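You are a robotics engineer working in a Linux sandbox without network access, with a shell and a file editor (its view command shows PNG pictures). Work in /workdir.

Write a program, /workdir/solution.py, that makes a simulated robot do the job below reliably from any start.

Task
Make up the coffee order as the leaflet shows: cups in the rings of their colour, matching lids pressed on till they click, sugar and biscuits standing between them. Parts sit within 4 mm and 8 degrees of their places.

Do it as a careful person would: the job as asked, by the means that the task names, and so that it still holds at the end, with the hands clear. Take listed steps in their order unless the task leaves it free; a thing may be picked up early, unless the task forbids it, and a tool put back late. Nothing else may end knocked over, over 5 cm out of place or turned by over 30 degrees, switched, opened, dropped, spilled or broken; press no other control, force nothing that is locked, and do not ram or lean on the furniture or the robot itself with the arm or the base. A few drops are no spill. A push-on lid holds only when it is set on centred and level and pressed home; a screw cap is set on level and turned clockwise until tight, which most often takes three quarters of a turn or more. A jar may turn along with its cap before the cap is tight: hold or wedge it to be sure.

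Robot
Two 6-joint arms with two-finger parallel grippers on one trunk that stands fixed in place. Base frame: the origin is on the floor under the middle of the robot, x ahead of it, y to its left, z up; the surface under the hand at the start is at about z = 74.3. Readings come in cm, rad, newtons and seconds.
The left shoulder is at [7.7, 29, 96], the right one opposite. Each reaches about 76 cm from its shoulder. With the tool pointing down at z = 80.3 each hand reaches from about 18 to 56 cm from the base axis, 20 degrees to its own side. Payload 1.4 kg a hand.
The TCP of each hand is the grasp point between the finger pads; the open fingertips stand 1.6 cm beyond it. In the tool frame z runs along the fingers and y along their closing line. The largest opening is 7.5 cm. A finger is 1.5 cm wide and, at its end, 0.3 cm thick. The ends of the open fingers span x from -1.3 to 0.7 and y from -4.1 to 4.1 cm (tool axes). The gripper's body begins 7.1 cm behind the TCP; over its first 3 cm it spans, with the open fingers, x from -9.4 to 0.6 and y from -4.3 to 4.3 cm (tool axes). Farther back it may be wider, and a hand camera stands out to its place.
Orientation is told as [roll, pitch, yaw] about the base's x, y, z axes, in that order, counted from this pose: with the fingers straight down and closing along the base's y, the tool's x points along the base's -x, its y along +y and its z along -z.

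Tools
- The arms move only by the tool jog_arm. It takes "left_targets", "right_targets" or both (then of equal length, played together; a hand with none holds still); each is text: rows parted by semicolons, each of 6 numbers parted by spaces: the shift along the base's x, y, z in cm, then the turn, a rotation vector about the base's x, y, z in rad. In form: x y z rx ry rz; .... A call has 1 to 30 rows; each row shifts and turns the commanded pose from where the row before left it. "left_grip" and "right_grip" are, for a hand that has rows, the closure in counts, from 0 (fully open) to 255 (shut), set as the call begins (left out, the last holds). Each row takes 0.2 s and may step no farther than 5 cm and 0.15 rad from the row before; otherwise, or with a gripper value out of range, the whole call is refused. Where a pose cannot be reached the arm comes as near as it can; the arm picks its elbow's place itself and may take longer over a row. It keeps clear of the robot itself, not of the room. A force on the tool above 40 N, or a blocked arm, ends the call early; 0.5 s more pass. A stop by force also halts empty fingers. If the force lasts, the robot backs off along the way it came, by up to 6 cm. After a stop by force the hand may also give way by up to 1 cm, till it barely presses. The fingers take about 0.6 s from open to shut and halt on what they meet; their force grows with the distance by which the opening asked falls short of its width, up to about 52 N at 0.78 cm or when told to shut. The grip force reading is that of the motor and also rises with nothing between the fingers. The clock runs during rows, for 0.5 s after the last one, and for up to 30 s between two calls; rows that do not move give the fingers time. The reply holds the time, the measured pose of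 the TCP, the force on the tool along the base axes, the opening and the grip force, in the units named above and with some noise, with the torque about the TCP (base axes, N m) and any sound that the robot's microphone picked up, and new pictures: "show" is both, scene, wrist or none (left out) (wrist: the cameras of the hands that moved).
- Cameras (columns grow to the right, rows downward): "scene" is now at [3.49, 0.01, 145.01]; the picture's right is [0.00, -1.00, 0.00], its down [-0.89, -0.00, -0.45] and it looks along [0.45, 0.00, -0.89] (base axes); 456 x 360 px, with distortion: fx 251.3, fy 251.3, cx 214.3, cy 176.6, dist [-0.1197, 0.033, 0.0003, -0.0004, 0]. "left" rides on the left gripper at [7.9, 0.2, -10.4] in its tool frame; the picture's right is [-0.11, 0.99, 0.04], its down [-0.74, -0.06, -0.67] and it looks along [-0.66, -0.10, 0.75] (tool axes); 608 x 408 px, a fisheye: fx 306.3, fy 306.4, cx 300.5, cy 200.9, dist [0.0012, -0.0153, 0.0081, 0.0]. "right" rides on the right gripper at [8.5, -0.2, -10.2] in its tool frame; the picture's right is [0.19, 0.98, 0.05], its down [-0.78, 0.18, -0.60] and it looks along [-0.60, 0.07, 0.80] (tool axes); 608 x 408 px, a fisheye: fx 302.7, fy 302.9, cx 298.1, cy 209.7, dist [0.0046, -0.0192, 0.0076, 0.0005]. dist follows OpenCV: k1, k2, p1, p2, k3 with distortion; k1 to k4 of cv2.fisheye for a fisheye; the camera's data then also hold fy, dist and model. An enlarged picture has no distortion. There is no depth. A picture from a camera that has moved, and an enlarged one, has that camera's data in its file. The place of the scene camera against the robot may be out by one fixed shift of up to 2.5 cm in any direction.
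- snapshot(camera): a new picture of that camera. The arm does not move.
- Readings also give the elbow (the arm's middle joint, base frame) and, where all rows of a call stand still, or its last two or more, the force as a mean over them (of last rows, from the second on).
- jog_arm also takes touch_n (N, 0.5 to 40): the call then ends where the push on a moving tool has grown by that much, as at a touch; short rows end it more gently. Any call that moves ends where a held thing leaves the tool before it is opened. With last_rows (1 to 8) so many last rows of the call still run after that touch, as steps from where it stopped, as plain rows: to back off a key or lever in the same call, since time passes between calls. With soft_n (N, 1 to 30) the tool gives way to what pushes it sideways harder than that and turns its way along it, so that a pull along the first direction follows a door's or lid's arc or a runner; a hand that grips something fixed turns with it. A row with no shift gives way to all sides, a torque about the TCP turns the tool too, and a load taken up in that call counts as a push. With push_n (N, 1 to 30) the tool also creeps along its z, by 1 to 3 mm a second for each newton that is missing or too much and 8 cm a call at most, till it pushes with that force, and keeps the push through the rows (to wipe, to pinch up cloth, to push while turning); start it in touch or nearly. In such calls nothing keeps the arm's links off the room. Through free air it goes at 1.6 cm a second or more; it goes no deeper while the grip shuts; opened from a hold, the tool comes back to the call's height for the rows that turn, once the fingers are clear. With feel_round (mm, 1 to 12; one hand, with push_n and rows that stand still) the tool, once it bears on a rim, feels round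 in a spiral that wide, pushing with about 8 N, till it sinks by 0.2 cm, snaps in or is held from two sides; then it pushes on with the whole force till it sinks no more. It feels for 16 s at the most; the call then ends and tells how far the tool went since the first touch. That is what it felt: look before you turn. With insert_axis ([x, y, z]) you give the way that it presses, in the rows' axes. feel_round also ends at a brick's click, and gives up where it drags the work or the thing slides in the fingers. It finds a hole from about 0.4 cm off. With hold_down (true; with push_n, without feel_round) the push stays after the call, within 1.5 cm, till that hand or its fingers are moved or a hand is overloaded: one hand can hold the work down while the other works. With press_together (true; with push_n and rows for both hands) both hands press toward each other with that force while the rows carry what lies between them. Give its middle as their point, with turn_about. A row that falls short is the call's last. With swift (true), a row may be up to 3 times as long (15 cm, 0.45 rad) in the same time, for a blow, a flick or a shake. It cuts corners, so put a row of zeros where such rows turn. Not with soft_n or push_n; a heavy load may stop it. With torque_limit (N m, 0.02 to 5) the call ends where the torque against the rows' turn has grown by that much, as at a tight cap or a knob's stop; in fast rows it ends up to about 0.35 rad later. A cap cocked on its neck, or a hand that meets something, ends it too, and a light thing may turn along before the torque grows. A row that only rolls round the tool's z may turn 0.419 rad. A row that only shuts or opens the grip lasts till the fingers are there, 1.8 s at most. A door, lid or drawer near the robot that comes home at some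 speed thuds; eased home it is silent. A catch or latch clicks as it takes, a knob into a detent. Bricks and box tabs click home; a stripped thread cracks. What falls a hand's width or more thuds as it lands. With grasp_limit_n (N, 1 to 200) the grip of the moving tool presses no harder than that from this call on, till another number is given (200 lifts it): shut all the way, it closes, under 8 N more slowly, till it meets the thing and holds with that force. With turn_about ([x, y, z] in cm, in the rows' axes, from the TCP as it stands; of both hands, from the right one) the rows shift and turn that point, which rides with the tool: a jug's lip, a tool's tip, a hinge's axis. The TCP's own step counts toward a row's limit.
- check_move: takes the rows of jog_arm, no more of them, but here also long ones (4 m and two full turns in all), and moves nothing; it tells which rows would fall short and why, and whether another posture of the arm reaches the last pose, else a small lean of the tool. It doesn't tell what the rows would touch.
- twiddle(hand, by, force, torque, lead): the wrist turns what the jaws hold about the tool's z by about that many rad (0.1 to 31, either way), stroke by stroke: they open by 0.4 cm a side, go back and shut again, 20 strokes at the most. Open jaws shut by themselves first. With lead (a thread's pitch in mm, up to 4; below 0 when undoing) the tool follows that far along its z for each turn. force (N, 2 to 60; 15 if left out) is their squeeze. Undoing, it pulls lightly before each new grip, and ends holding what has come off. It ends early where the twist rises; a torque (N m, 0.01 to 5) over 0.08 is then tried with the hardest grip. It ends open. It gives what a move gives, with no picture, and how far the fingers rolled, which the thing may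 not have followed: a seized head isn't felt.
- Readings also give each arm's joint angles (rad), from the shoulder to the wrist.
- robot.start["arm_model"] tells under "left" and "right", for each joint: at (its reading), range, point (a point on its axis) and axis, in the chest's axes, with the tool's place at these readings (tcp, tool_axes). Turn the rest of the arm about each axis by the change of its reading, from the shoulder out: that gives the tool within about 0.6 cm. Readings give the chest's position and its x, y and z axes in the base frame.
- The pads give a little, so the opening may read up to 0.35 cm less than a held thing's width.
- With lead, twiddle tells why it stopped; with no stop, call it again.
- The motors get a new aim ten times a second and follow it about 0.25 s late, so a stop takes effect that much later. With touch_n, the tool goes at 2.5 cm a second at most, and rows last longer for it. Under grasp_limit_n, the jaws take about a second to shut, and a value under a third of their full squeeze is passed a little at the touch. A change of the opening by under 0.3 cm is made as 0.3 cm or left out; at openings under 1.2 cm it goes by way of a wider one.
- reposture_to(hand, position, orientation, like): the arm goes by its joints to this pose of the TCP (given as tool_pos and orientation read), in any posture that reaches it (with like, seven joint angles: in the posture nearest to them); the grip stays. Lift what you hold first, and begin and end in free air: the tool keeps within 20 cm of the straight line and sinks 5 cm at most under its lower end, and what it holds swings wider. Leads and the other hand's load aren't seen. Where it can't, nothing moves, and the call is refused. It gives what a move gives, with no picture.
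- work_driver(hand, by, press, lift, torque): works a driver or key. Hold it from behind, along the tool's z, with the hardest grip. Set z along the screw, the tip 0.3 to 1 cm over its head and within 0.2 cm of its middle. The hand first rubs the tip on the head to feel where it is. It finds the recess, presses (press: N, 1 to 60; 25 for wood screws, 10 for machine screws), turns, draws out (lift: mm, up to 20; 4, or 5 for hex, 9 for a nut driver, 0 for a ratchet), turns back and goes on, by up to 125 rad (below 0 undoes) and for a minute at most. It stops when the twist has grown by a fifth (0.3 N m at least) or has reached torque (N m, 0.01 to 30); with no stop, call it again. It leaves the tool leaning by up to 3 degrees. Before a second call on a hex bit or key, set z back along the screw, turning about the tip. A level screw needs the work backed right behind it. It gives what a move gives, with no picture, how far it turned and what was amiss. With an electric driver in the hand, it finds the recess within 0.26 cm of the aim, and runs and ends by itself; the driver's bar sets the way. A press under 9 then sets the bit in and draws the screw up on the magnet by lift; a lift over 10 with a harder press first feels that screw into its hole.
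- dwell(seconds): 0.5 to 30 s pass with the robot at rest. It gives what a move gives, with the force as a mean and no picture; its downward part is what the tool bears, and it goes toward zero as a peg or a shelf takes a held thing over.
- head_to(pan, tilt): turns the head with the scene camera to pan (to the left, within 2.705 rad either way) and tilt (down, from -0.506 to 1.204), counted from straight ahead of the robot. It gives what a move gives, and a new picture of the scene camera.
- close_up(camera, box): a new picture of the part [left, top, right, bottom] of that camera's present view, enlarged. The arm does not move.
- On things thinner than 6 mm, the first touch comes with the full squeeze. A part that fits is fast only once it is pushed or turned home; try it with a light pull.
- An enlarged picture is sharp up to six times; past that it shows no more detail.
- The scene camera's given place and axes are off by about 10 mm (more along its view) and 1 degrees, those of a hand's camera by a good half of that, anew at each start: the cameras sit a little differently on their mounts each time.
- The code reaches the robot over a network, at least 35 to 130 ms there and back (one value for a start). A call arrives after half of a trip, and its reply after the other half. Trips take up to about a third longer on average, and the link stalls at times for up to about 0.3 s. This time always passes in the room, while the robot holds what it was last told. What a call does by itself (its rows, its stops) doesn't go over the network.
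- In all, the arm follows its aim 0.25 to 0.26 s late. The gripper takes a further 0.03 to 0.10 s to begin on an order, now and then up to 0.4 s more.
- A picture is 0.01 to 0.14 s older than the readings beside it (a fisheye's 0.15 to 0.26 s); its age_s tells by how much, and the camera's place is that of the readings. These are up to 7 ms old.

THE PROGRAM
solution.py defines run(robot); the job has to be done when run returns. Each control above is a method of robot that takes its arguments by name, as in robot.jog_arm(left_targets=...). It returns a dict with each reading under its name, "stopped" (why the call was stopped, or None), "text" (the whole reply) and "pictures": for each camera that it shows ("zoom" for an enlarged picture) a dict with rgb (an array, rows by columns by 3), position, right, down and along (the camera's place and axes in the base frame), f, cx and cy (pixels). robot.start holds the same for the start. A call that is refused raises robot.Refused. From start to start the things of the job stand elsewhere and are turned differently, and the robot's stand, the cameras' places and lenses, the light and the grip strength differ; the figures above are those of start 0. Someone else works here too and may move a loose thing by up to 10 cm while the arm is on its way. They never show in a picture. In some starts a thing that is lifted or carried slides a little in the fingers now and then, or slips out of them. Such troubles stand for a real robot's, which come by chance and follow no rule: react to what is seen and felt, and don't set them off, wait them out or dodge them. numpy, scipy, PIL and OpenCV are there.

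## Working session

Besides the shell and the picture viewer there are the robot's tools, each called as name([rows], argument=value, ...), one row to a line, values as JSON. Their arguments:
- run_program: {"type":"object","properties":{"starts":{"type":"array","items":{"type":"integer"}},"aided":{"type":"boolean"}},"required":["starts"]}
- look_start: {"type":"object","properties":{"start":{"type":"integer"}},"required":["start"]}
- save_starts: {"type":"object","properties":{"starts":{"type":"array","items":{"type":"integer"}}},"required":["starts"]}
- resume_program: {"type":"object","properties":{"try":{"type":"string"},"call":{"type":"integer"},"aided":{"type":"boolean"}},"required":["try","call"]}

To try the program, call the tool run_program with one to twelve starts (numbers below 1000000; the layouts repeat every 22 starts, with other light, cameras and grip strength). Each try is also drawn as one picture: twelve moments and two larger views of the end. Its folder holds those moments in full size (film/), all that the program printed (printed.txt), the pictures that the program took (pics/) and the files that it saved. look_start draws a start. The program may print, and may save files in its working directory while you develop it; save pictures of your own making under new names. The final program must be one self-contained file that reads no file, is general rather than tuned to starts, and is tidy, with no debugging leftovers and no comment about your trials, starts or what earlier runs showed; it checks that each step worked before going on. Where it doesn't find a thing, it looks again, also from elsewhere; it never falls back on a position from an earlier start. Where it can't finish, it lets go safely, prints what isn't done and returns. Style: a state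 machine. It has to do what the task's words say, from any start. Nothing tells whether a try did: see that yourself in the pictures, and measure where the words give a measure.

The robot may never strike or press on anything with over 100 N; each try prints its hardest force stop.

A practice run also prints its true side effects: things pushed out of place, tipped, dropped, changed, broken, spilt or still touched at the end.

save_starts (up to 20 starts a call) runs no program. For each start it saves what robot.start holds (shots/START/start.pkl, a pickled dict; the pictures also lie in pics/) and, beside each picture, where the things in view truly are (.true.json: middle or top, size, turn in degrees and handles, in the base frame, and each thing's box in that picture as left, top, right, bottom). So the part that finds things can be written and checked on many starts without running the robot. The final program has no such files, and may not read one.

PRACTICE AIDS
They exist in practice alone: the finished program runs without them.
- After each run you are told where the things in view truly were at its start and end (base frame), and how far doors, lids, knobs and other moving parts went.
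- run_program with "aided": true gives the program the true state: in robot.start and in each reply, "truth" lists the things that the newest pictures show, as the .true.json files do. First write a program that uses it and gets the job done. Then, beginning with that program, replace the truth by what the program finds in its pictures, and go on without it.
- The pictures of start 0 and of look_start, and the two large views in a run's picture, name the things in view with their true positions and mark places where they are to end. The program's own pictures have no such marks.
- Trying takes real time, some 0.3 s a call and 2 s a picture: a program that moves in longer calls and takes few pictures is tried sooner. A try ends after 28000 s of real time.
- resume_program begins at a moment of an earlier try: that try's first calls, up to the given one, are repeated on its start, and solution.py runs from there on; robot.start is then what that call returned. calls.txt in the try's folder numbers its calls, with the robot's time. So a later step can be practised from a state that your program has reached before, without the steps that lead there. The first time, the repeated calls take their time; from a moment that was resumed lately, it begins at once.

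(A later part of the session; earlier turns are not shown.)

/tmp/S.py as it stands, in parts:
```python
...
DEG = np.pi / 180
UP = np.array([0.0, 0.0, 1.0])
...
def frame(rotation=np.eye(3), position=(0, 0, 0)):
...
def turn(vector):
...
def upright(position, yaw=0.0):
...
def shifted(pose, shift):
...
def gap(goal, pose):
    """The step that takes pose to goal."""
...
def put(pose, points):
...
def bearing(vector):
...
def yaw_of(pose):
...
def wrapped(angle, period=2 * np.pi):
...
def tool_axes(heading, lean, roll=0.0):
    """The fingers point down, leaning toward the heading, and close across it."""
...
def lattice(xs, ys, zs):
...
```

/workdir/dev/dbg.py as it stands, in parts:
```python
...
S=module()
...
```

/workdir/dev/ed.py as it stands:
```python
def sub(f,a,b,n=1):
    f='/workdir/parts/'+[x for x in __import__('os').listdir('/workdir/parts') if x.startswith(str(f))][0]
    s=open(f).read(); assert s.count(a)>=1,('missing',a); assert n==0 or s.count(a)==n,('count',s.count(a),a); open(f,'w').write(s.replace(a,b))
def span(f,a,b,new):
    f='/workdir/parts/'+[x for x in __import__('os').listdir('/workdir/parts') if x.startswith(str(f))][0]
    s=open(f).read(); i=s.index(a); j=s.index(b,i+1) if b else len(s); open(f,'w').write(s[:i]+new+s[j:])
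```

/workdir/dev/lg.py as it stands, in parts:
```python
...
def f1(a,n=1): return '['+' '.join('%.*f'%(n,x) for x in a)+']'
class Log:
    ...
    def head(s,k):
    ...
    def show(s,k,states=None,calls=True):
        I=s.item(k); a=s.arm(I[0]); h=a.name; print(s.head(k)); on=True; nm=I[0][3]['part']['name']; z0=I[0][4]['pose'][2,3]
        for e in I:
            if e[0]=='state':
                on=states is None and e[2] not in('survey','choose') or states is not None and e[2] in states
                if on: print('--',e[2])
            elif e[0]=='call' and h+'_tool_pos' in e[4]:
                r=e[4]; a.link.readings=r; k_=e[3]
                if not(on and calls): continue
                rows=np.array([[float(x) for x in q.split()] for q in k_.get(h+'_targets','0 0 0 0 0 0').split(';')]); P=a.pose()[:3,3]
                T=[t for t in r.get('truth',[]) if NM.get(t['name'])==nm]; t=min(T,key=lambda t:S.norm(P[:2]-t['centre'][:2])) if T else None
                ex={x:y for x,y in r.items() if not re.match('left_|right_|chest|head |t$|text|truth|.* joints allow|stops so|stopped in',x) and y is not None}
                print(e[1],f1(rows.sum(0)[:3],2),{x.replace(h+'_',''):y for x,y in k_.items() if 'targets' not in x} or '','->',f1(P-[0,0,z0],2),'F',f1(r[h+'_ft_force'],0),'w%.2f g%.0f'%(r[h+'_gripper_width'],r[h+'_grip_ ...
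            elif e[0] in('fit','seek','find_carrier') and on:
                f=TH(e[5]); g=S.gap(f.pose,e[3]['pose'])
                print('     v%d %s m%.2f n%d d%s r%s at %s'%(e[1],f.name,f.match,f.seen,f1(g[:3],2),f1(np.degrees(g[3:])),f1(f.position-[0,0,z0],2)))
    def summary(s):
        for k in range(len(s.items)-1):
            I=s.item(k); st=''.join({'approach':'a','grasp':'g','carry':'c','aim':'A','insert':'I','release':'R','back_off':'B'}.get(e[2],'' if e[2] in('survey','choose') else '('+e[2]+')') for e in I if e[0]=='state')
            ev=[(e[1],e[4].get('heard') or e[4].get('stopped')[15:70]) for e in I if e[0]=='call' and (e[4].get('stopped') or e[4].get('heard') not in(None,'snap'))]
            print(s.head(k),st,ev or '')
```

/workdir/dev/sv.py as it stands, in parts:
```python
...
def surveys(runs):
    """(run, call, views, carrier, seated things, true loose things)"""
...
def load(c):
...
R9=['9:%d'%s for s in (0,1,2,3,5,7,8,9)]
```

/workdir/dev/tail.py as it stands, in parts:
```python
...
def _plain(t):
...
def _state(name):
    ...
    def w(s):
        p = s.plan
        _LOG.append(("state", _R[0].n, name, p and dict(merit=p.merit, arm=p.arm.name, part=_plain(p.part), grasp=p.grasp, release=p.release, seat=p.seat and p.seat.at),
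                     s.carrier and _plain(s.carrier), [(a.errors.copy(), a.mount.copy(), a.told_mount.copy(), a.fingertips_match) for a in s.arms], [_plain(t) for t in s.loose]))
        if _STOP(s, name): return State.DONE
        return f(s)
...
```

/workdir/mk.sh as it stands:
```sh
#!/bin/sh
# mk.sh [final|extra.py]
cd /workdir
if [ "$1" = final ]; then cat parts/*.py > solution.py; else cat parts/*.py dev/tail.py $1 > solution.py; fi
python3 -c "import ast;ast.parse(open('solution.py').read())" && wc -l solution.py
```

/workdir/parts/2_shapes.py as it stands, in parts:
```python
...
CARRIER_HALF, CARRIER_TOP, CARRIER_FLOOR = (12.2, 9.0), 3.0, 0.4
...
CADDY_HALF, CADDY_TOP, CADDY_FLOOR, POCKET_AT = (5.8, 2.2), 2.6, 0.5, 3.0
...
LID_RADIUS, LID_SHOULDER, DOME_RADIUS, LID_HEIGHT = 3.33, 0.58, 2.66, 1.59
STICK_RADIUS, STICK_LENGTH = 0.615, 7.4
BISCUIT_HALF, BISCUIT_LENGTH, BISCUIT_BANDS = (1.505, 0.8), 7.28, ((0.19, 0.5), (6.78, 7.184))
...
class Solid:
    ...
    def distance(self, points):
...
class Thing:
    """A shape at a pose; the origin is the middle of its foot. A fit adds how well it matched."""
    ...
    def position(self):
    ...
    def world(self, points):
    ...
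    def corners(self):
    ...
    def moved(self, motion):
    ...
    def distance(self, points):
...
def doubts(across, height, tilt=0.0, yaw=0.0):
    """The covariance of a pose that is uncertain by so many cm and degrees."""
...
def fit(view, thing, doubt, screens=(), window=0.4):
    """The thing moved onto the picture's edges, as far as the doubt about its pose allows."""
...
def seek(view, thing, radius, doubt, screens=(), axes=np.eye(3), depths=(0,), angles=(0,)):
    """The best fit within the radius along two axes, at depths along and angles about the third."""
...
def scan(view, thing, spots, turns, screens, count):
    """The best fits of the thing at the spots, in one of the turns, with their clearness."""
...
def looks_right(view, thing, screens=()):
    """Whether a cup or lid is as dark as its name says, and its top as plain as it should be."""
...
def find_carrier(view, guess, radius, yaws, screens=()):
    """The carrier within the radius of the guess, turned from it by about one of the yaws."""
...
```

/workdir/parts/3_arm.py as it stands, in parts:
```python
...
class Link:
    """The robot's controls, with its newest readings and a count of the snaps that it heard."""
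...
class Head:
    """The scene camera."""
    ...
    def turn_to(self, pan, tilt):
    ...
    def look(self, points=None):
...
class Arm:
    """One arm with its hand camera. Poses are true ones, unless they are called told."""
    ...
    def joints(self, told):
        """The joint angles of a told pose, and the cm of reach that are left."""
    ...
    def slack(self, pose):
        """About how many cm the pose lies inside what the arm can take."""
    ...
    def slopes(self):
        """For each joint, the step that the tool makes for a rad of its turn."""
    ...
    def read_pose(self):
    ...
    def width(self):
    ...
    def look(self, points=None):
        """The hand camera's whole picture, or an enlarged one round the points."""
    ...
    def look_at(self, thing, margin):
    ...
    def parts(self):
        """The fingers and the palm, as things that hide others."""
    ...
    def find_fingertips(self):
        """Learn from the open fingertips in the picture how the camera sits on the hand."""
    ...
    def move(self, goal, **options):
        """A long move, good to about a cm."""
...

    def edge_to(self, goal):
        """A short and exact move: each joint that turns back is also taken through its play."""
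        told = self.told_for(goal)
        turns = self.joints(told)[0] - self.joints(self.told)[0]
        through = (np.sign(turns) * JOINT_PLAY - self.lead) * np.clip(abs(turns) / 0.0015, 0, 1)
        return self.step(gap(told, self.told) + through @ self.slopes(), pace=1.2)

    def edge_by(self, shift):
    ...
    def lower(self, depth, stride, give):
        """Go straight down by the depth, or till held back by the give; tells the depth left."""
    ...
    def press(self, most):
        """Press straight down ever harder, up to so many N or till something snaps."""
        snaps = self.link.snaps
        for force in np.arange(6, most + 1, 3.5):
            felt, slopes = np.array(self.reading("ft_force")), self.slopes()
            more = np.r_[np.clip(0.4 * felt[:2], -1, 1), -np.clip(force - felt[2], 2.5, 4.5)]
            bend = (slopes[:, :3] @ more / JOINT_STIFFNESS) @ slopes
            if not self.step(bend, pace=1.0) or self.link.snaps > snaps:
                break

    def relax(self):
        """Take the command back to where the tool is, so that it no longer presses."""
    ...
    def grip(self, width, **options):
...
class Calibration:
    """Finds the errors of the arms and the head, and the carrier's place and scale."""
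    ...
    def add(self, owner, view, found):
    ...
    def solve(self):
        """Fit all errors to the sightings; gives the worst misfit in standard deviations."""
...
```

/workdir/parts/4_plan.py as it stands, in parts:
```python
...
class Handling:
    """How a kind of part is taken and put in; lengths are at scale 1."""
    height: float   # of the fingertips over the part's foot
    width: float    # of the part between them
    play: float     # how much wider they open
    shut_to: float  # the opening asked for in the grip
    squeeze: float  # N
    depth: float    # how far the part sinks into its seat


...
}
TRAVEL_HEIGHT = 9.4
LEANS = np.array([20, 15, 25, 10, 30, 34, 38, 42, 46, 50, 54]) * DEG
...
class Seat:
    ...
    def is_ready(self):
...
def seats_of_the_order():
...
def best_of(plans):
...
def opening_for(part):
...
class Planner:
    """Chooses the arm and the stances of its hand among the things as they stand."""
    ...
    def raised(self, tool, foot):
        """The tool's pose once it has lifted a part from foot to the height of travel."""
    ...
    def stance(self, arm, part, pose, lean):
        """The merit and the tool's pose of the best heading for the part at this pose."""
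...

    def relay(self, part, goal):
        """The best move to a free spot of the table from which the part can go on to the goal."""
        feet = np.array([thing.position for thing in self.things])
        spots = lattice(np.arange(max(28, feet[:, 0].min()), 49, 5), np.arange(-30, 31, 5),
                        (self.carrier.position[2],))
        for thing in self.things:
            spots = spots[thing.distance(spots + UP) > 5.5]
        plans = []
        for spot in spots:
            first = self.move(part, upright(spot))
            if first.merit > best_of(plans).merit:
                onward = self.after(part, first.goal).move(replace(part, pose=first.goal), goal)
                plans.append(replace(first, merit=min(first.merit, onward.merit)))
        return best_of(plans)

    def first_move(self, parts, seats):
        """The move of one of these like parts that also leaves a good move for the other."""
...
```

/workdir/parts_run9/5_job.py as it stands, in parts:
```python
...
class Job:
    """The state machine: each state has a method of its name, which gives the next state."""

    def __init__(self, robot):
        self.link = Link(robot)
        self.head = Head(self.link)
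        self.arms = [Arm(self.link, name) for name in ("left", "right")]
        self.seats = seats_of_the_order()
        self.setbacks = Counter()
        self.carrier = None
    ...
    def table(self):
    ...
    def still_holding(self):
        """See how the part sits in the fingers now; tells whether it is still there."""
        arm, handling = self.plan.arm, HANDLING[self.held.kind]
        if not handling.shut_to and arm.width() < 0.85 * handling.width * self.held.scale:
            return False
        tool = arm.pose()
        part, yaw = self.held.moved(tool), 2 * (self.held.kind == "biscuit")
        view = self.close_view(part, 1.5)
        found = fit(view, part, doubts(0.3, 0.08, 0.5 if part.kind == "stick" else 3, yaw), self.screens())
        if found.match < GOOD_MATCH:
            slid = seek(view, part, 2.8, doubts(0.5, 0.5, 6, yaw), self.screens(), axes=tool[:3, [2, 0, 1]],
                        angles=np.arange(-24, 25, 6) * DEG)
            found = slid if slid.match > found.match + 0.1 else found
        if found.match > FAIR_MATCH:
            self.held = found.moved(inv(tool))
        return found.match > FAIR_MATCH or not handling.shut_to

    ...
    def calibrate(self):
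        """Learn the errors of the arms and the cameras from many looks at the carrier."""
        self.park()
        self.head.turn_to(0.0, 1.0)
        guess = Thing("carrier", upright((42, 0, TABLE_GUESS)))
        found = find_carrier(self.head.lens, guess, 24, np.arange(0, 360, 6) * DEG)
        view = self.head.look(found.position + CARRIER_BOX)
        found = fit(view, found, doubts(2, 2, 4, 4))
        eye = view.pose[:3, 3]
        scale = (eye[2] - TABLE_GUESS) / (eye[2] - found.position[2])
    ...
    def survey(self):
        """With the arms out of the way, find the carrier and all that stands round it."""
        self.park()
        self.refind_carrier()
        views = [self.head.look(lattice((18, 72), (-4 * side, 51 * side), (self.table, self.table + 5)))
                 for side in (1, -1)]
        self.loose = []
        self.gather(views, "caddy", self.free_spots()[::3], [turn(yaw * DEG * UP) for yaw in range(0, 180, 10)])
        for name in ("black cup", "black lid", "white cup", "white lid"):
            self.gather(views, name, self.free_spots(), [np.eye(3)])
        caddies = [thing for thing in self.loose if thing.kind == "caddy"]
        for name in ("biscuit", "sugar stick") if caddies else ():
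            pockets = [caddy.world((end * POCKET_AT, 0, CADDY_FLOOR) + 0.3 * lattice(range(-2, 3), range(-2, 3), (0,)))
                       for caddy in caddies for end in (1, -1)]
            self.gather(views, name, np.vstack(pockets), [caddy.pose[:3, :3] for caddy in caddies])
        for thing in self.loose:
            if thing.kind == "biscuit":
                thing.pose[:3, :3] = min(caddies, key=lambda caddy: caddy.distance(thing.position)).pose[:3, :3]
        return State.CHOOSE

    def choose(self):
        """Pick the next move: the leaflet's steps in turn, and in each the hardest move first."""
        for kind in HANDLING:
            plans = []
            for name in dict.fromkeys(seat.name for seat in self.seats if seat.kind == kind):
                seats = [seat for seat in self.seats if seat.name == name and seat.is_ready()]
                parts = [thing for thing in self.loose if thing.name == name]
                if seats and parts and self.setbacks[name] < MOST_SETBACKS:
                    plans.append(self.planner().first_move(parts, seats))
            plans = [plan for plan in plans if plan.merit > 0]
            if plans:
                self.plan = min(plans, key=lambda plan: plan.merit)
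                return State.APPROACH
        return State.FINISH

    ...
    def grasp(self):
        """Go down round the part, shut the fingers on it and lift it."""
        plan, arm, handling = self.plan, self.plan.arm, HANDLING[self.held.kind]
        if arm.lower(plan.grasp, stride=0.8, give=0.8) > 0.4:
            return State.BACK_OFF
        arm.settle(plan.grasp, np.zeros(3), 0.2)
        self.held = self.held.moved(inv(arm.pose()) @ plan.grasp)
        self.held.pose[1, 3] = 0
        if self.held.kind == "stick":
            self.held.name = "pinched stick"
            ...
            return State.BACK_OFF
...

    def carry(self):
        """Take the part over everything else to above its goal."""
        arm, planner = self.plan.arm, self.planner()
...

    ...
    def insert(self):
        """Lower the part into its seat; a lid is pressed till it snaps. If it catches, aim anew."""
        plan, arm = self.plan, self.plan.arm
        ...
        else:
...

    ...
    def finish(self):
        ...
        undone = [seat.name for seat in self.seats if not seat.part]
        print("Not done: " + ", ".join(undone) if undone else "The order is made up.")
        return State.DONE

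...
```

```bash
cd /workdir && git mv 2>/dev/null; mv parts/5_job.py /tmp/old5.py && cat > parts/5_scene.py <<'E'
# ---------------------------------------------------------------- what is where

CARRIER_BOX = lattice((-15, 15), (-15, 15), (0, 8))
GOOD_MATCH, FAIR_MATCH = 0.7, 0.45


class Scene:
    """The carrier with its seats, and the loose things round it."""

    def __init__(self, carrier):
        self.carrier = carrier
        self.table = carrier.position[2]
        self.seats = seats_of_the_order()
        self.loose = []
        self.mistaken = []

    def seated(self, carrier):
        return [seat.part.moved(carrier.pose) for seat in self.seats if seat.part]

    def things(self):
        return [self.carrier] + self.seated(self.carrier) + self.loose

    def named(self, name):
        return [thing for thing in self.loose if thing.name == name]

    def missing(self, name):
        empty = sum(seat.name == name and not seat.part for seat in self.seats)
        return (2 if name == "caddy" else empty) - len(self.named(name))

    def see_carrier(self, camera, doubt, screens=()):
        """The carrier as the camera sees it; it is sought farther off if it has been moved."""
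        view = camera.look(self.carrier.position + CARRIER_BOX)
        near = seek(view, self.carrier, 1.5, doubt, [*screens, *self.seated(self.carrier)])
        if near.match > GOOD_MATCH:
            return near
        view = camera.look(self.carrier.position + 1.7 * CARRIER_BOX)
        far = seek(view, self.carrier, 12, doubt, [*screens, *self.seated(self.carrier)],
                   angles=np.arange(-48, 49, 4) * DEG)
        far = fit(view, far, doubt, [*screens, *self.seated(far)], window=0.9)
        return far if far.match > near.match + 0.1 else near

    def move_carrier(self, found):
        if found.match > FAIR_MATCH:
            pose = upright((*found.position[:2], self.table), yaw_of(found.pose))
            self.carrier = replace(self.carrier, pose=pose)

    def free_spots(self, farthest):
        spots = lattice(np.arange(18, farthest, 0.5), np.arange(-56, 56, 0.5), (self.table,))
        for thing in self.things():
            near = norm(spots - thing.position, axis=1) < 18
            near[near] = thing.distance(spots[near] + 0.3 * UP) < 1.5
            spots = spots[~near]
        return spots

    def gather(self, views, name, spots, turns, least):
        """Add the clearest things of this name at the spots, as many as are missing."""
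        sample, screens, found = Thing(name, np.eye(4), self.carrier.scale), self.things(), []
        for view in views if self.missing(name) else ():
            for score, thing in scan(view, sample, spots, turns, screens, self.missing(name) + 3):
                score *= 0.5 ** sum(other.name == name and norm(other.position - thing.position) < 2
                                    for other in self.mistaken)
                if score > least and (thing.kind not in ("cup", "lid")
                                      or looks_right(view, thing, screens)):
                    found.append((score, thing))
        for _, thing in sorted(found, key=lambda entry: -entry[0]):
            if self.missing(name) and all(norm(other.position - thing.position) > 5
                                          for other in self.loose if other.kind == thing.kind):
                self.loose.append(thing)

    def take_stock(self, views, farthest):
        """Find the caddies, the cups and lids on the table, and what stands in the caddies."""
        yaws = [turn(yaw * DEG * UP) for yaw in range(0, 180, 10)]
        self.gather(views, "caddy", self.free_spots(72)[::3], yaws, 0.25)
        for name in ("black cup", "black lid", "white cup", "white lid"):
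            self.gather(views, name, self.free_spots(farthest), [np.eye(3)], 0.35)
        for name in ("biscuit", "sugar stick"):
            for caddy in self.named("caddy"):
                pockets = (lattice((-POCKET_AT, POCKET_AT), (0,), (CADDY_FLOOR,))[:, None]
                           + 0.3 * lattice(range(-2, 3), range(-2, 3), (0,)))
                self.gather(views, name, caddy.world(pockets.reshape(-1, 3)),
                            [caddy.pose[:3, :3]], 0.25)


E
cat > parts/6_job.py <<'E'
# ---------------------------------------------------------------- the job

TABLE_GUESS = 74.0
# Where a hand looks at the carrier from: its offset from it, on its own side, lean and swerve.
LOOKOUTS = [((-14, 12, 23), 10, 0), ((-8, 30, 17), 20, 17), ((6, 30, 17), 25, 0),
            ((2, 16, 15), 25, 17), ((-8, 7, 14), 25, -17), ((-12, -4, 15), 25, 0),
            ((-6, 5, 21), 5, 17)]
# Where a part that caught on the rim of its seat is aimed next, in the tool's heading.
PECKS = 0.2 * np.array([(0, 0, 0), (0, 0, 0), (1, 0, 0), (-1, 0, 0), (0, 1, 0), (0, -1, 0)])
MOST_SETBACKS = 8
LID_FORCE = 34


class State(Enum):
    CALIBRATE = auto()
    SURVEY = auto()
    SEARCH = auto()
    CHOOSE = auto()
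    APPROACH = auto()
    GRASP = auto()
    CARRY = auto()
    MEASURE = auto()
    AIM = auto()
    INSERT = auto()
    RELEASE = auto()
    CHECK = auto()
    PUT_BACK = auto()
    BACK_OFF = auto()
    FINISH = auto()
    DONE = auto()


class Job:
    """The state machine: each state has a method of its name, which gives the next state."""

    def __init__(self, robot):
        self.link = Link(robot)
        self.head = Head(self.link)
        self.arms = [Arm(self.link, name) for name in ("left", "right")]
        self.scene = None
        self.plan = None
        self.held = None            # the part in the fingers, in the tool's axes
        self.setbacks = Counter()   # by the name of the part
        self.visits = Counter()     # of each state since the plan was made

    def run(self):
        state = State.CALIBRATE
        while state is not State.DONE:
            self.visits[state] += 1
            state = getattr(self, state.name.lower())()

    # helpers

    def planner(self):
        return Planner(self.arms, self.scene.carrier, self.scene.things())

    def screens(self):
        others = [thing for thing in self.scene.things() if thing is not self.plan.part]
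        return self.plan.arm.parts() + others

    def park(self):
        for arm in self.arms:
            arm.park()

    def sight_carrier(self, arm, calibration):
        """Look at the carrier from each lookout; tells from how many it was found."""
        count = 0
        for offset, lean, swerve in LOOKOUTS:
            middle = calibration.carrier.position
            place = middle + np.multiply(offset, (1, arm.side, 1))
            arm.face(place, bearing(middle - place) + arm.side * swerve * DEG, lean)
            if arm.fingertips_match < 0.85:
                arm.find_fingertips()
            view = arm.look()
            found = find_carrier(view, calibration.carrier, 7, np.array([-5, 0, 5]) * DEG,
                                 arm.parts())
            if found.match > 0.55:
                calibration.add(arm, view, found)
                calibration.solve()
                count += 1
        arm.park()
        return count

    def see_held(self):
        """See how the part sits in the fingers now; tells whether it is still there."""
        arm, handling = self.plan.arm, HANDLING[self.held.kind]
        felt = not handling.shut_to
        if felt and arm.width() < 0.85 * handling.width * self.held.scale:
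            return False
        view = arm.look_at(self.held.moved(arm.pose()), 2.0)
        tool, yaw = arm.pose(), self.held.kind == "biscuit"
        part = self.held.moved(tool)
        found = fit(view, part, doubts(0.2, 0.15, handling.sway, yaw), self.screens())
        slid = seek(view, part, 3.0, doubts(0.3, 0.3, 4, yaw), self.screens(),
                    axes=tool[:3, [2, 0, 1]], angles=np.arange(-24, 25, 4) * DEG)
        if slid.match > found.match + 0.15 and slid.seen > found.seen:
            found = slid
        self.held = found.moved(inv(tool)) if found.match > FAIR_MATCH else replace(self.held, doubt=doubts(0.2, 0.15, 1, yaw))
        return felt or found.match > FAIR_MATCH

    def see_seat(self, carrier):
        """Find the goal anew from the carrier in the hand's picture; gives the carrier as seen."""
        if self.plan.seat:
            arm = self.plan.arm
            view = arm.look()
            screens = arm.parts() + [self.held.moved(arm.pose())] + self.scene.seated(carrier)
            level = replace(self.scene.carrier, pose=frame(self.scene.carrier.pose[:3, :3], carrier.position))
            found = fit(view, level, doubts(0.4, 0.3, 0.5, 0.7), screens, window=0.7)
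            carrier = found if found.match > FAIR_MATCH else carrier
            self.plan.goal = self.plan.seat.pose(carrier)
        return carrier

    def tool_goal(self, height=0.0):
        """The tool's pose that holds the part upright at this height over its goal."""
        goal = self.plan.goal
        twist = yaw_of(self.plan.release @ self.held.pose) - yaw_of(goal)
        if self.held.kind == "biscuit":
            twist -= wrapped(twist, np.pi)
        return goal @ upright(height * UP, twist) @ inv(self.held.pose)

    def foot(self):
        return put(self.plan.arm.pose(), self.held.position)

    def rim(self):
        """The height of the seat's rim over the goal."""
        return HANDLING[self.held.kind].depth * self.held.scale if self.plan.seat else 0.0

    def lift(self):
        """Take the held part straight up to the height of travel."""
        arm = self.plan.arm
        for _ in range(3):
            goal = self.planner().raised(arm.pose(), self.foot())
            if goal[2, 3] > arm.pose()[2, 3] + 0.5:
                arm.edge_to(goal)

    def withdraw(self):
        arm = self.plan.arm
        arm.edge_by(max(0, self.scene.table + 14 - arm.pose()[2, 3]) * UP)

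    # the states

    def calibrate(self):
        """Learn the errors of the arms and the cameras from many looks at the carrier."""
        self.park()
        self.head.turn_to(0.0, 1.05 - 0.05 * self.visits[State.CALIBRATE])
        guess = Thing("carrier", upright((42, 0, TABLE_GUESS)))
        found = find_carrier(self.head.lens, guess, 24, np.arange(0, 360, 6) * DEG)
        view = self.head.look(found.position + CARRIER_BOX)
        found = fit(view, found, doubts(2, 2, 4, 4))
        if found.match > FAIR_MATCH:
            eye = view.pose[:3, 3]
            scale = (eye[2] - TABLE_GUESS) / (eye[2] - found.position[2])
            pose = upright(eye + scale * (found.position - eye), yaw_of(found.pose))
            calibration = Calibration(Thing("carrier", pose, scale))
            calibration.add(self.head, view, found)
            sightings = min([self.sight_carrier(arm, calibration) for arm in self.arms])
            if sightings >= 4 and calibration.solve() < 4 * self.visits[State.CALIBRATE]:
                self.scene = Scene(calibration.carrier)
                return State.SURVEY
        for owner in [self.head] + self.arms:
            owner.errors = np.zeros_like(owner.errors)
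        return State.CALIBRATE if self.visits[State.CALIBRATE] < 3 else State.FINISH

    def survey(self):
        """With the arms out of the way, find the carrier and all that stands round it."""
        scene = self.scene
        self.park()
        scene.move_carrier(scene.see_carrier(self.head, doubts(1, 0, 0, 5)))
        heights = (scene.table, scene.table + 5)
        scene.loose = []
        scene.take_stock([self.head.look(lattice((18, 72), (-4 * side, 51 * side), heights))
                          for side in (1, -1)], farthest=63)
        return State.CHOOSE

    def search(self):
        """A part of this step hasn't been found: look for it from the hands."""
        for arm in self.arms:
            views = []
            for x, y, heading in ((26, 34, 0.5), (32, 26, 0.0), (28, 16, -0.5)):
                arm.face((x, y * arm.side, self.scene.table + 24), heading * arm.side, 0)
                views.append(arm.look())
            arm.park()
            self.scene.take_stock(views, farthest=70)
        return State.CHOOSE

    def choose(self):
        """Pick the next move: the leaflet's steps in turn, and in each the hardest move first."""
        scene = self.scene
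        for kind in HANDLING:
            seats = [seat for seat in scene.seats if seat.kind == kind and seat.is_ready()
                     and self.setbacks[seat.name] < MOST_SETBACKS]
            names = dict.fromkeys(seat.name for seat in seats)
            plans = [self.planner().first_move(scene.named(name),
                                               [seat for seat in seats if seat.name == name])
                     for name in names if scene.named(name)]
            plans = [plan for plan in plans if plan.merit > 0]
            if plans:
                self.plan = min(plans, key=lambda plan: plan.merit)
                self.visits.clear()
                return State.APPROACH
            if seats and self.visits[State.SEARCH] < 2:
                return State.SEARCH
            self.setbacks.update({name: MOST_SETBACKS for name in names})
        return State.FINISH

    def approach(self):
        """Come down over the part with open fingers, steering by pictures of it."""
        plan, arm, part = self.plan, self.plan.arm, self.plan.part
        tips = part.world(HANDLING[part.kind].height * UP)
        to_top = part.corners()[:, 2].max() - tips[2]
        over = shifted(self.planner().raised(plan.grasp, tips), 3 * UP)
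        if not (arm.move(over, width=opening_for(part))
                and arm.move(shifted(plan.grasp, (to_top + 3.5) * UP), pace=2)):
            return State.BACK_OFF
        for height in (2.0, 1.0, 0.4):
            guess = replace(part, pose=shifted(part.pose, (plan.part.position - part.position) * UP))
            view = arm.look_at(guess, 1.5)
            found = seek(view, guess, 1.5, doubts(1, 0.06, 0, 10 * (part.kind == "biscuit")),
                         self.screens())
            if found.match < FAIR_MATCH:
                self.scene.mistaken.append(plan.part)
                return State.BACK_OFF
            part, plan.grasp = found, found.pose @ inv(part.pose) @ plan.grasp
            if not arm.edge_to(shifted(plan.grasp, (to_top + height) * UP)):
                return State.BACK_OFF
        self.held = part.moved(inv(plan.grasp))
        return State.GRASP if norm(gap(plan.grasp, arm.pose())[:2]) < 0.6 else State.BACK_OFF

    def grasp(self):
        """Go down round the part, shut the fingers on it and lift it."""
        plan, arm, handling = self.plan, self.plan.arm, HANDLING[self.held.kind]
        if arm.lower(arm.pose()[2, 3] - plan.grasp[2, 3], stride=1.0, give=0.8) > 0.4:
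            return State.BACK_OFF
        self.held = self.held.moved(inv(arm.pose()) @ plan.grasp)
        self.held.pose[1, 3] = 0
        arm.grip(handling.shut_to * self.held.scale, grasp_limit_n=handling.squeeze)
        if abs(arm.width() - handling.width * self.held.scale) > 0.45:
            return State.BACK_OFF
        self.link.snaps = 0
        self.lift()
        return State.CARRY if self.see_held() else State.BACK_OFF

    def carry(self):
        """Take the part over everything else to above its goal."""
        arm = self.plan.arm
        self.lift()
        over = self.planner().raised(self.tool_goal(), self.plan.goal[:3, 3])
        arm.edge_to(over, pace=2.5)
        if norm(gap(over, arm.pose())[:3]) < 2.5:
            return State.MEASURE
        if not self.see_held():
            return State.BACK_OFF
        return State.CARRY if self.visits[State.CARRY] < 3 else State.PUT_BACK

    def measure(self):
        """See the part from its own hand and from the other, both set right by the carrier."""
        scene, arm = self.scene, self.plan.arm
        if not self.see_held():
            return State.BACK_OFF
        if self.plan.seat:
            other = next(other for other in self.arms if other is not arm)
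            screens = arm.parts() + other.parts()
            from_aside = scene.see_carrier(other, doubts(1, 1, 1, 3),
                                           screens + [self.held.moved(arm.pose())])
            if norm(from_aside.corners() - scene.carrier.corners(), axis=1).max() > 2:
                scene.move_carrier(from_aside)
                self.plan.goal = self.plan.seat.pose(scene.carrier)
            carrier = self.see_seat(scene.carrier)
            part = self.held.moved(arm.pose())
            view = other.look_at(part, 2.5)
            view.pose = carrier.pose @ inv(from_aside.pose) @ view.pose
            found = fit(view, part, part.doubt, screens + scene.seated(carrier), window=0.6)
            if part.kind in ("stick", "biscuit") and min(from_aside.match, found.match) > FAIR_MATCH:
                self.held = found.moved(inv(arm.pose()))
        return State.AIM

    def aim(self):
        """Come down to just over the rim of the seat, steering by pictures of the carrier."""
        plan, arm = self.plan, self.plan.arm
        aside = turn(bearing(plan.release[:3, 2]) * UP) @ PECKS[self.visits[State.INSERT] % len(PECKS)]
        carrier = self.scene.carrier
        top = max(self.foot()[2] - plan.goal[2, 3] - self.rim() - 0.8, 1.0)
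        for height in np.geomspace(top, 0.35, 5):
            arm.edge_to(shifted(self.tool_goal(self.rim() + height), aside))
            carrier = self.see_seat(carrier)
        plan.goal = shifted(plan.goal, aside)
        miss = norm((self.foot() - plan.goal[:3, 3])[:2])
        if miss < HANDLING[self.held.kind].aim + 0.02 * self.visits[State.AIM] or not plan.seat:
            return State.INSERT
        arm.edge_by(2.5 * UP)
        return State.AIM if self.visits[State.AIM] < 12 else State.PUT_BACK

    def insert(self):
        """Lower the part into its seat; a lid is pressed till it snaps."""
        plan, arm, kind = self.plan, self.plan.arm, self.held.kind
        arm.edge_to(self.tool_goal(self.rim() + 0.05))
        depth = self.foot()[2] - plan.goal[2, 3] - (0.15 if kind == "stick" else 0.0)
        left = arm.lower(depth, stride=0.5, give=1.0)
        home = left < 0.5 or not plan.seat
        if plan.seat and kind == "lid":
            if left < self.rim() + 0.3 and not self.link.snaps:
                arm.press(LID_FORCE)
            home = self.link.snaps > 0
        if home:
            return State.RELEASE
        arm.relax()
        self.lift()
        most = 2 if kind == "lid" else len(PECKS)
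        return State.MEASURE if self.visits[State.INSERT] < most else State.PUT_BACK

    def release(self):
        """Let go and draw the hand up."""
        plan, arm = self.plan, self.plan.arm
        if self.held.kind == "lid":
            arm.relax()
        plan.goal = arm.pose() @ self.held.pose
        arm.grip(opening_for(plan.part))
        arm.edge_by(5 * UP)
        if plan.seat:
            return State.CHECK
        self.withdraw()
        return State.SURVEY

    def check(self):
        """See whether the part sits in its seat."""
        plan, arm, scene = self.plan, self.plan.arm, self.scene
        part = replace(plan.part, pose=plan.goal)
        view = arm.look()
        screens = arm.parts() + scene.seated(scene.carrier)
        carrier = fit(view, scene.carrier, doubts(0.4, 0.3, 0.5, 0.7), screens + [part], window=0.9)
        goal = plan.seat.pose(carrier)
        part.pose = goal @ upright((0, 0, 0), yaw_of(part.pose) - yaw_of(goal))
        doubt = doubts(0.2, 0.05, 2, 3 * (part.kind == "biscuit"))
        part = fit(arm.look_at(part, 1.0), part, doubt, screens + [carrier], window=0.6)
        plan.seat.part = part.moved(inv(carrier.pose))
        self.withdraw()
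        return State.SURVEY

    def put_back(self):
        """The part won't go in as it is held: take it to a free spot of the table."""
        self.setbacks[self.held.name] += 2
        self.plan = self.planner().way_out(self.plan)
        self.visits.clear()
        return State.CARRY

    def back_off(self):
        """The fingers hold nothing: open them, draw the hand up and begin this part again."""
        self.setbacks[self.plan.part.name] += 1
        self.plan.arm.grip(opening_for(self.plan.part))
        self.withdraw()
        return State.SURVEY

    def finish(self):
        self.park()
        seats = self.scene.seats if self.scene else seats_of_the_order()
        undone = [seat.name for seat in seats if not seat.part]
        print("Not done: " + ", ".join(undone) if undone else "The order is made up.")
        return State.DONE


def run(robot):
    Job(robot).run()
E
cd dev && python3 - <<'E'
from ed import *
sub(3,'''    def edge_to(self, goal):
        """A short and exact move: each''','''    def face(self, place, heading, least_lean):
        """Take the tool to the place, as near to the heading and the lean as the arm allows."""
        outward = bearing(place - self.shoulder)
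        poses = [frame(tool_axes(np.clip(heading, outward - 1.2, outward + 1.2), lean * DEG), place)
                 for lean in range(least_lean, 50, 3)]
        self.move(max(poses, key=lambda pose: min(self.slack(pose), 1.0)), rest=3)

    def edge_to(self, goal, pace=1.2):
        """An exact move: each''')
sub(3,"through @ self.slopes(), pace=1.2)","through @ self.slopes(), pace)")
span(3,'''        snaps = self.link.snaps
        for force''','''        for force''','')
sub(3,"or self.link.snaps > snaps:","or self.link.snaps:")
span(4,'''    depth: float    # how far''','''TRAVEL_HEIGHT''','''    sway: float     # degrees by which the part may tilt in the grip
    aim: float      # how nearly it has to be over its seat before it is lowered
    depth: float    # how far it sinks into its seat


WELL_DEPTH = CARRIER_TOP - CARRIER_FLOOR
# In the order of the leaflet's steps. A stick is soft, so it is held by a set opening.
HANDLING = {
    "cup": Handling(4.1, 6.03, 2.0, 0.0, 12, 0.5, 0.2, WELL_DEPTH),
    "lid": Handling(LID_SHOULDER + 0.1, 2 * DOME_RADIUS, 0.95, 0.0, 12, 0.5, 0.1, 0.45),
    "stick": Handling(4.4, 2 * STICK_RADIUS, 1.5, 1.02, 200, 1.5, 0.1, WELL_DEPTH),
    "biscuit": Handling(4.1, 2 * BISCUIT_HALF[0], 1.5, 0.0, 8, 1.5, 0.1, WELL_DEPTH),
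}
''')
span(4,'''    def relay(self''','''            first = self.move(part, upright(spot))''','''    def free_spots(self, part):
        """Spots between the things on the table where the part has room to stand."""
        nearest = min(thing.position[0] for thing in self.things)
        spots = lattice(np.arange(np.clip(nearest, 30, 44), 50, 5), np.arange(-30, 31, 5),
                        (self.carrier.position[2],))
        for thing in self.things:
            if thing is not part:
                spots = spots[thing.distance(spots + UP) > 5.5]
        return spots

    def way_out(self, plan):
        """The plan changed so that the part is stood on the table."""
        lean = np.arccos(-plan.grasp[2, 2])
        plans = [replace(plan, merit=0, goal=plan.part.pose, release=plan.grasp, seat=None)]
        for spot in self.free_spots(plan.part):
            goal = upright(spot, bearing(spot - plan.arm.shoulder) + 90 * DEG)
            merit, release = self.stance(plan.arm, plan.part, goal, lean)
            plans.append(replace(plan, merit=merit, goal=goal, release=release, seat=None))
        return best_of(plans)

    def relay(self, part, goal):
        """The best move to a free spot from which the part can go on to the goal."""
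        plans = []
        for spot in self.free_spots(part):
''')
s=open('tail.py').read()
s=s.replace("s.carrier and _plain(s.carrier)","s.scene and _plain(s.scene.carrier)").replace("[_plain(t) for t in s.loose]","[_plain(t) for t in s.scene.loose] if s.scene else []")
open('tail.py','w').write(s)
E
cat > t35.py <<'E'
from sv import *
import time,sys
t0=time.time(); n=0
for c in surveys(sys.argv[1:] or R9):
    V,car,seated,T=load(c); sc=S.Scene(car)
    for t in seated:
        l=t.moved(S.inv(car.pose)); min((s for s in sc.seats if s.name==t.name),key=lambda s:S.norm(s.at*car.scale-l.position)).part=l
    sc.take_stock(V,63); n+=1
    mid=lambda t:t.corners().mean(0)[:2]
    miss=[(nm,f1(p)) for nm,p in T if not any(t.name==nm and S.norm(mid(t)-p[:2])<.9 for t in sc.loose)]
    ghost=[(t.name,f1(t.position)) for t in sc.loose if not any(t.name==nm and S.norm(mid(t)-p[:2])<.9 for nm,p in T)]
    if miss or ghost: print(c['run'],c['call'],'miss',miss,'ghost',ghost)
print(n,time.time()-t0)
E
OMP_NUM_THREADS=1 python3 t35.py
```

```text
9:0 36 miss [] ghost [('caddy', '[54.5 26.1 74.2]'), ('caddy', '[53.7 -30.0 74.2]')]
9:0 78 miss [] ghost [('caddy', '[54.5 26.1 74.2]'), ('caddy', '[53.7 -30.0 74.2]')]
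9:0 117 miss [] ghost [('caddy', '[54.5 26.0 74.2]'), ('caddy', '[53.6 -30.0 74.2]')]
9:0 157 miss [] ghost [('caddy', '[54.5 26.0 74.2]'), ('caddy', '[53.6 -30.0 74.2]')]
9:0 196 miss [] ghost [('caddy', '[54.5 26.1 74.2]'), ('caddy', '[53.6 -30.0 74.2]')]
9:0 236 miss [] ghost [('caddy', '[54.5 26.1 74.2]'), ('caddy', '[53.7 -30.0 74.2]')]
9:0 277 miss [] ghost [('caddy', '[54.5 26.1 74.2]'), ('caddy', '[53.6 -30.0 74.2]')]
9:0 490 miss [('black lid', '[23.3 11.4 75.0]')] ghost [('caddy', '[54.5 26.0 74.2]'), ('caddy', '[53.6 -30.0 74.2]')]
9:0 502 miss [('black lid', '[23.3 11.4 75.0]')] ghost [('caddy', '[54.5 26.0 74.2]'), ('caddy', '[53.6 -30.0 74.2]')]
9:0 540 miss [('black lid', '[23.3 11.4 75.0]')] ghost [('caddy', '[54.4 26.0 74.2]'), ('caddy', '[53.6 -30.0 74.2]')]
9:0 589 miss [('black lid', '[23.4 11.4 75.0]')] ghost [('caddy', '[54.4 26.0 74.2]'), ('caddy', '[53.7 -30.0 74.2]')]
9:0 639 miss [('black lid', '[23.4 11.4 75.0]')] ghost [('caddy', '[54.4 26.0 74.2]'), ('caddy', '[53.6 -30.0 74.2]')]
9:0 685 miss [('black lid', '[23.4 11.4 75.0]')] ghost [('caddy', '[53.2 -30.0 74.2]'), ('caddy', '[54.4 26.0 74.2]')]
9:0 730 miss [('black lid', '[23.4 11.4 75.0]')] ghost [('caddy', '[54.4 26.0 74.2]'), ('caddy', '[53.2 -29.9 74.2]')]
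9:1 36 miss [] ghost [('caddy', '[61.2 -12.5 73.4]'), ('caddy', '[57.2 34.1 73.4]')]
9:1 75 miss [] ghost [('caddy', '[61.3 -12.5 73.4]'), ('caddy', '[57.2 34.1 73.4]')]
9:1 117 miss [] ghost [('caddy', '[61.3 -12.5 73.4]'), ('caddy', '[57.2 34.1 73.4]')]
9:1 163 miss [] ghost [('caddy', '[57.2 34.1 73.4]'), ('caddy', '[61.2 -12.5 73.4]')]
9:1 203 miss [] ghost [('caddy', '[61.2 -12.5 73.4]'), ('caddy', '[57.2 34.1 73.4]')]
9:1 239 miss [] ghost [('caddy', '[61.2 -12.5 73.4]'), ('caddy', '[57.2 34.1 73.4]')]
9:1 279 miss [] ghost [('caddy', '[61.2 -12.5 73.4]'), ('caddy', '[57.3 34.2 73.4]')]
9:1 315 miss [] ghost [('caddy', '[61.3 -12.5 73.4]'), ('caddy', '[57.2 34.1 73.4]')]
9:1 353 miss [] ghost [('caddy', '[61.2 -12.5 73.4]'), ('caddy', '[57.3 34.2 73.4]')]
9:1 394 miss [] ghost [('caddy', '[61.2 -12.5 73.4]'), ('caddy', '[57.2 34.2 73.4]')]
9:1 434 miss [] ghost [('caddy', '[61.2 -12.5 73.4]'), ('caddy', '[57.2 34.2 73.4]')]
9:1 476 miss [] ghost [('caddy', '[57.2 34.1 73.4]'), ('caddy', '[61.2 -12.5 73.4]')]
9:1 518 miss [] ghost [('caddy', '[61.0 -12.5 73.4]'), ('caddy', '[57.2 34.1 73.4]')]
9:2 35 miss [] ghost [('caddy', '[63.0 -16.0 73.4]'), ('caddy', '[56.9 30.4 73.4]')]
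9:2 75 miss [] ghost [('caddy', '[63.0 -16.0 73.4]'), ('caddy', '[56.9 30.4 73.4]')]
9:2 117 miss [] ghost [('caddy', '[63.0 -16.0 73.4]'), ('caddy', '[56.9 30.4 73.4]')]
9:2 162 miss [] ghost [('caddy', '[63.0 -16.0 73.4]'), ('caddy', '[56.9 30.4 73.4]')]
9:2 200 miss [] ghost [('caddy', '[63.0 -16.0 73.4]'), ('caddy', '[56.9 30.4 73.4]')]
9:2 210 miss [] ghost [('caddy', '[63.0 -16.0 73.4]'), ('caddy', '[56.9 30.4 73.4]')]
9:2 259 miss [] ghost [('caddy', '[63.0 -16.0 73.4]'), ('caddy', '[56.9 30.4 73.4]')]
9:2 299 miss [] ghost [('caddy', '[63.0 -16.0 73.4]'), ('caddy', '[56.9 30.3 73.4]')]
9:2 337 miss [] ghost [('caddy', '[62.9 -16.0 73.4]'), ('caddy', '[56.9 30.4 73.4]')]
9:2 375 miss [] ghost [('caddy', '[63.0 -16.0 73.4]'), ('caddy', '[56.9 30.4 73.4]')]
9:2 422 miss [] ghost [('caddy', '[63.0 -16.0 73.4]'), ('caddy', '[56.9 30.4 73.4]')]
9:2 466 miss [] ghost [('caddy', '[63.0 -16.0 73.4]'), ('caddy', '[56.9 30.3 73.4]')]
9:2 549 miss [] ghost [('caddy', '[56.8 30.3 73.4]'), ('caddy', '[63.0 -16.0 73.4]')]
9:2 678 miss [] ghost [('caddy', '[62.6 -16.0 73.4]'), ('caddy', '[56.8 30.3 73.4]')]
9:3 35 miss [] ghost [('caddy', '[65.8 -18.9 73.8]'), ('caddy', '[65.2 29.7 73.8]')]
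9:3 76 miss [] ghost [('caddy', '[65.8 -18.8 73.8]'), ('caddy', '[65.2 29.7 73.8]')]
9:3 116 miss [] ghost [('caddy', '[65.8 -18.9 73.8]'), ('caddy', '[65.2 29.7 73.8]')]
9:3 158 miss [] ghost [('caddy', '[65.9 -18.9 73.8]'), ('caddy', '[65.2 29.7 73.8]')]
9:3 204 miss [] ghost [('caddy', '[65.8 -18.9 73.8]'), ('caddy', '[65.2 29.7 73.8]')]
9:3 243 miss [] ghost [('caddy', '[65.8 -18.9 73.8]'), ('caddy', '[65.2 29.7 73.8]')]
9:3 283 miss [] ghost [('caddy', '[65.8 -18.9 73.8]'), ('caddy', '[65.2 29.8 73.8]')]
9:3 328 miss [] ghost [('caddy', '[65.9 -18.9 73.8]'), ('caddy', '[65.2 29.7 73.8]')]
9:3 366 miss [] ghost [('caddy', '[65.9 -18.9 73.8]'), ('caddy', '[65.2 29.7 73.8]')]
9:3 448 miss [] ghost [('caddy', '[65.9 -18.9 73.8]'), ('caddy', '[65.2 29.7 73.8]')]
9:3 495 miss [] ghost [('caddy', '[65.2 29.7 73.8]'), ('caddy', '[65.8 -18.9 73.8]')]
9:3 541 miss [] ghost [('caddy', '[64.9 29.8 73.8]'), ('caddy', '[65.8 -18.9 73.8]')]
9:5 36 miss [] ghost [('caddy', '[60.6 -26.1 73.9]'), ('caddy', '[62.1 34.0 73.9]')]
9:5 96 miss [] ghost [('caddy', '[60.6 -26.1 73.9]'), ('caddy', '[62.1 34.0 73.9]')]
9:5 142 miss [] ghost [('caddy', '[60.6 -26.1 73.9]'), ('caddy', '[62.1 34.0 73.9]')]
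9:5 180 miss [] ghost [('caddy', '[60.6 -26.1 73.9]'), ('caddy', '[62.1 34.0 73.9]')]
9:5 218 miss [] ghost [('caddy', '[60.6 -26.1 73.9]'), ('caddy', '[62.1 34.1 73.9]')]
9:5 261 miss [] ghost [('caddy', '[60.6 -26.1 73.9]'), ('caddy', '[62.1 34.0 73.9]')]
9:5 301 miss [] ghost [('caddy', '[60.6 -26.1 73.9]'), ('caddy', '[62.1 34.2 73.9]')]
9:5 340 miss [] ghost [('caddy', '[60.6 -26.1 73.9]'), ('caddy', '[62.1 34.1 73.9]')]
9:5 382 miss [] ghost [('caddy', '[60.6 -26.1 73.9]'), ('caddy', '[62.1 34.1 73.9]')]
9:5 426 miss [] ghost [('caddy', '[60.6 -26.1 73.9]'), ('caddy', '[62.1 34.0 73.9]')]
9:5 470 miss [] ghost [('caddy', '[60.6 -26.0 73.9]'), ('caddy', '[62.1 34.0 73.9]')]
9:5 562 miss [] ghost [('caddy', '[61.9 33.9 73.9]'), ('caddy', '[60.6 -26.1 73.9]')]
9:5 607 miss [] ghost [('caddy', '[60.4 -26.1 73.9]'), ('caddy', '[61.9 33.9 73.9]')]
9:7 36 miss [] ghost [('caddy', '[53.5 28.2 73.7]')]
9:7 77 miss [] ghost [('caddy', '[53.5 28.2 73.7]')]
9:7 117 miss [] ghost [('caddy', '[53.5 28.2 73.7]')]
9:7 160 miss [] ghost [('caddy', '[53.5 28.2 73.7]')]
9:7 174 miss [] ghost [('caddy', '[53.5 28.2 73.7]')]
9:7 184 miss [] ghost [('caddy', '[53.5 28.2 73.7]')]
9:7 224 miss [] ghost [('caddy', '[53.5 28.2 73.7]')]
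9:7 264 miss [] ghost [('caddy', '[53.5 28.2 73.7]')]
9:7 315 miss [] ghost [('caddy', '[53.5 28.2 73.7]')]
9:7 357 miss [] ghost [('caddy', '[53.5 28.2 73.7]')]
9:7 396 miss [] ghost [('caddy', '[53.5 28.2 73.7]')]
9:7 438 miss [] ghost [('caddy', '[53.5 28.2 73.7]')]
9:7 483 miss [] ghost [('caddy', '[53.5 28.2 73.7]')]
9:7 529 miss [] ghost [('caddy', '[53.5 28.2 73.7]')]
9:7 570 miss [] ghost [('caddy', '[53.4 28.2 73.7]')]
9:8 37 miss [] ghost [('caddy', '[54.8 -21.9 73.1]'), ('caddy', '[56.5 33.4 73.1]')]
9:8 77 miss [] ghost [('caddy', '[54.8 -21.9 73.1]'), ('caddy', '[56.5 33.4 73.1]')]
9:8 94 miss [] ghost [('caddy', '[54.8 -21.9 73.1]'), ('caddy', '[56.5 33.4 73.1]')]
9:8 136 miss [] ghost [('caddy', '[54.8 -21.9 73.1]'), ('caddy', '[56.5 33.4 73.1]')]
9:8 176 miss [] ghost [('caddy', '[54.8 -21.9 73.1]'), ('caddy', '[56.5 33.4 73.1]')]
9:8 186 miss [] ghost [('caddy', '[54.8 -21.9 73.1]'), ('caddy', '[56.5 33.4 73.1]')]
9:8 233 miss [] ghost [('caddy', '[54.8 -21.9 73.1]'), ('caddy', '[56.5 33.4 73.1]')]
9:8 272 miss [] ghost [('caddy', '[54.8 -21.9 73.1]'), ('caddy', '[56.5 33.4 73.1]')]
9:8 313 miss [] ghost [('caddy', '[54.8 -21.9 73.1]'), ('caddy', '[56.5 33.4 73.1]')]
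9:8 358 miss [] ghost [('caddy', '[54.8 -21.9 73.1]'), ('caddy', '[56.5 33.4 73.1]')]
9:8 407 miss [] ghost [('caddy', '[54.8 -21.9 73.1]'), ('caddy', '[56.5 33.4 73.1]')]
9:8 452 miss [] ghost [('caddy', '[56.3 33.4 73.1]'), ('caddy', '[54.8 -21.9 73.1]')]
9:8 501 miss [] ghost [('caddy', '[54.6 -21.8 73.1]'), ('caddy', '[56.3 33.4 73.1]')]
9:9 36 miss [] ghost [('caddy', '[53.4 22.3 73.5]'), ('caddy', '[53.5 -23.9 73.6]')]
9:9 76 miss [] ghost [('caddy', '[53.4 22.3 73.6]'), ('caddy', '[53.5 -23.9 73.6]')]
9:9 116 miss [] ghost [('caddy', '[53.4 22.3 73.6]'), ('caddy', '[53.5 -23.9 73.6]')]
9:9 156 miss [] ghost [('caddy', '[53.4 22.3 73.6]'), ('caddy', '[53.5 -23.9 73.6]')]
9:9 201 miss [] ghost [('caddy', '[53.4 22.3 73.6]'), ('caddy', '[53.5 -23.9 73.6]')]
9:9 265 miss [] ghost [('caddy', '[53.4 22.3 73.6]'), ('caddy', '[53.5 -23.9 73.6]')]
9:9 304 miss [] ghost [('caddy', '[53.4 22.3 73.6]'), ('caddy', '[53.5 -23.9 73.6]')]
9:9 344 miss [] ghost [('caddy', '[53.4 22.3 73.6]'), ('caddy', '[53.5 -23.9 73.6]')]
9:9 380 miss [] ghost [('caddy', '[53.4 22.3 73.6]'), ('caddy', '[53.5 -23.9 73.6]')]
9:9 535 miss [] ghost [('caddy', '[53.4 22.3 73.6]'), ('caddy', '[53.5 -23.9 73.6]')]
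9:9 577 miss [] ghost [('caddy', '[53.4 22.3 73.5]'), ('caddy', '[53.5 -23.9 73.5]')]
9:9 620 miss [] ghost [('caddy', '[53.2 -24.0 73.5]'), ('caddy', '[53.4 22.3 73.5]')]
9:9 713 miss [] ghost [('caddy', '[53.2 -24.0 73.5]'), ('caddy', '[52.9 22.3 73.5]')]
107 164.15993094444275
```

```bash
cd /workdir/dev && export OMP_NUM_THREADS=1 && python3 - <<'E'
from ed import *
span(5,'''        for name in ("biscuit", "sugar stick"):
            for caddy''',None,'''        caddies = self.named("caddy")
        pockets = np.vstack([(x, 0, CADDY_FLOOR) + 0.3 * lattice(range(-2, 3), range(-2, 3), (0,))
                             for x in (POCKET_AT, -POCKET_AT)])
        for name in ("biscuit", "sugar stick") if caddies else ():
            self.gather(views, name, np.vstack([caddy.world(pockets) for caddy in caddies]),
                        [caddy.pose[:3, :3] for caddy in caddies], 0.25)
        for caddy, biscuit in itertools.product(caddies, self.named("biscuit")):
            if caddy.distance(biscuit.position) < 0:
                biscuit.pose = frame(caddy.pose[:3, :3], biscuit.position)


''')
s=open('lg.py').read()
s=s.replace("'aim':'A',","'measure':'m','check':'C','put_back':'P','aim':'A',")
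s=s.replace("a.link.readings=r; k_=e[3]","a.link.readings=r; a.told=a.read_pose(); k_=e[3]")
open('lg.py','w').write(s)
s=open('t35.py').read().replace("for t in sc.loose if not any","for t in sc.loose if t.name!='caddy' and not any"); open('t35.py','w').write(s)
from dbg import *
class F: start=pickle.load(open('/workdir/shots/0/start.pkl','rb'))
a=S.Arm(S.Link(F),'left'); p=S.frame(S.tool_axes(-.5,10*S.DEG),(20,48,100)); print(a.slack(p),np.degrees(a.joints(p)[0]))
for x,y,h in ((26, 34, 0.5), (32, 26, 0.0), (28, 16, -0.5)):
    print([round(a.slack(S.frame(S.tool_axes(h,l*S.DEG),(x,y,98))),1) for l in (0,6,12,18)])
E
cd /workdir && ./mk.sh
```

```text
1.7455193755823561 [48.58 -9.4  17.49 79.67 -9.75 77.04]
[np.float64(2.6), np.float64(2.7), np.float64(1.9), np.float64(1.2)]
[np.float64(2.5), np.float64(3.7), np.float64(4.9), np.float64(6.1)]
[np.float64(2.5), np.float64(3.7), np.float64(4.9), np.float64(5.7)]
1561 solution.py
```

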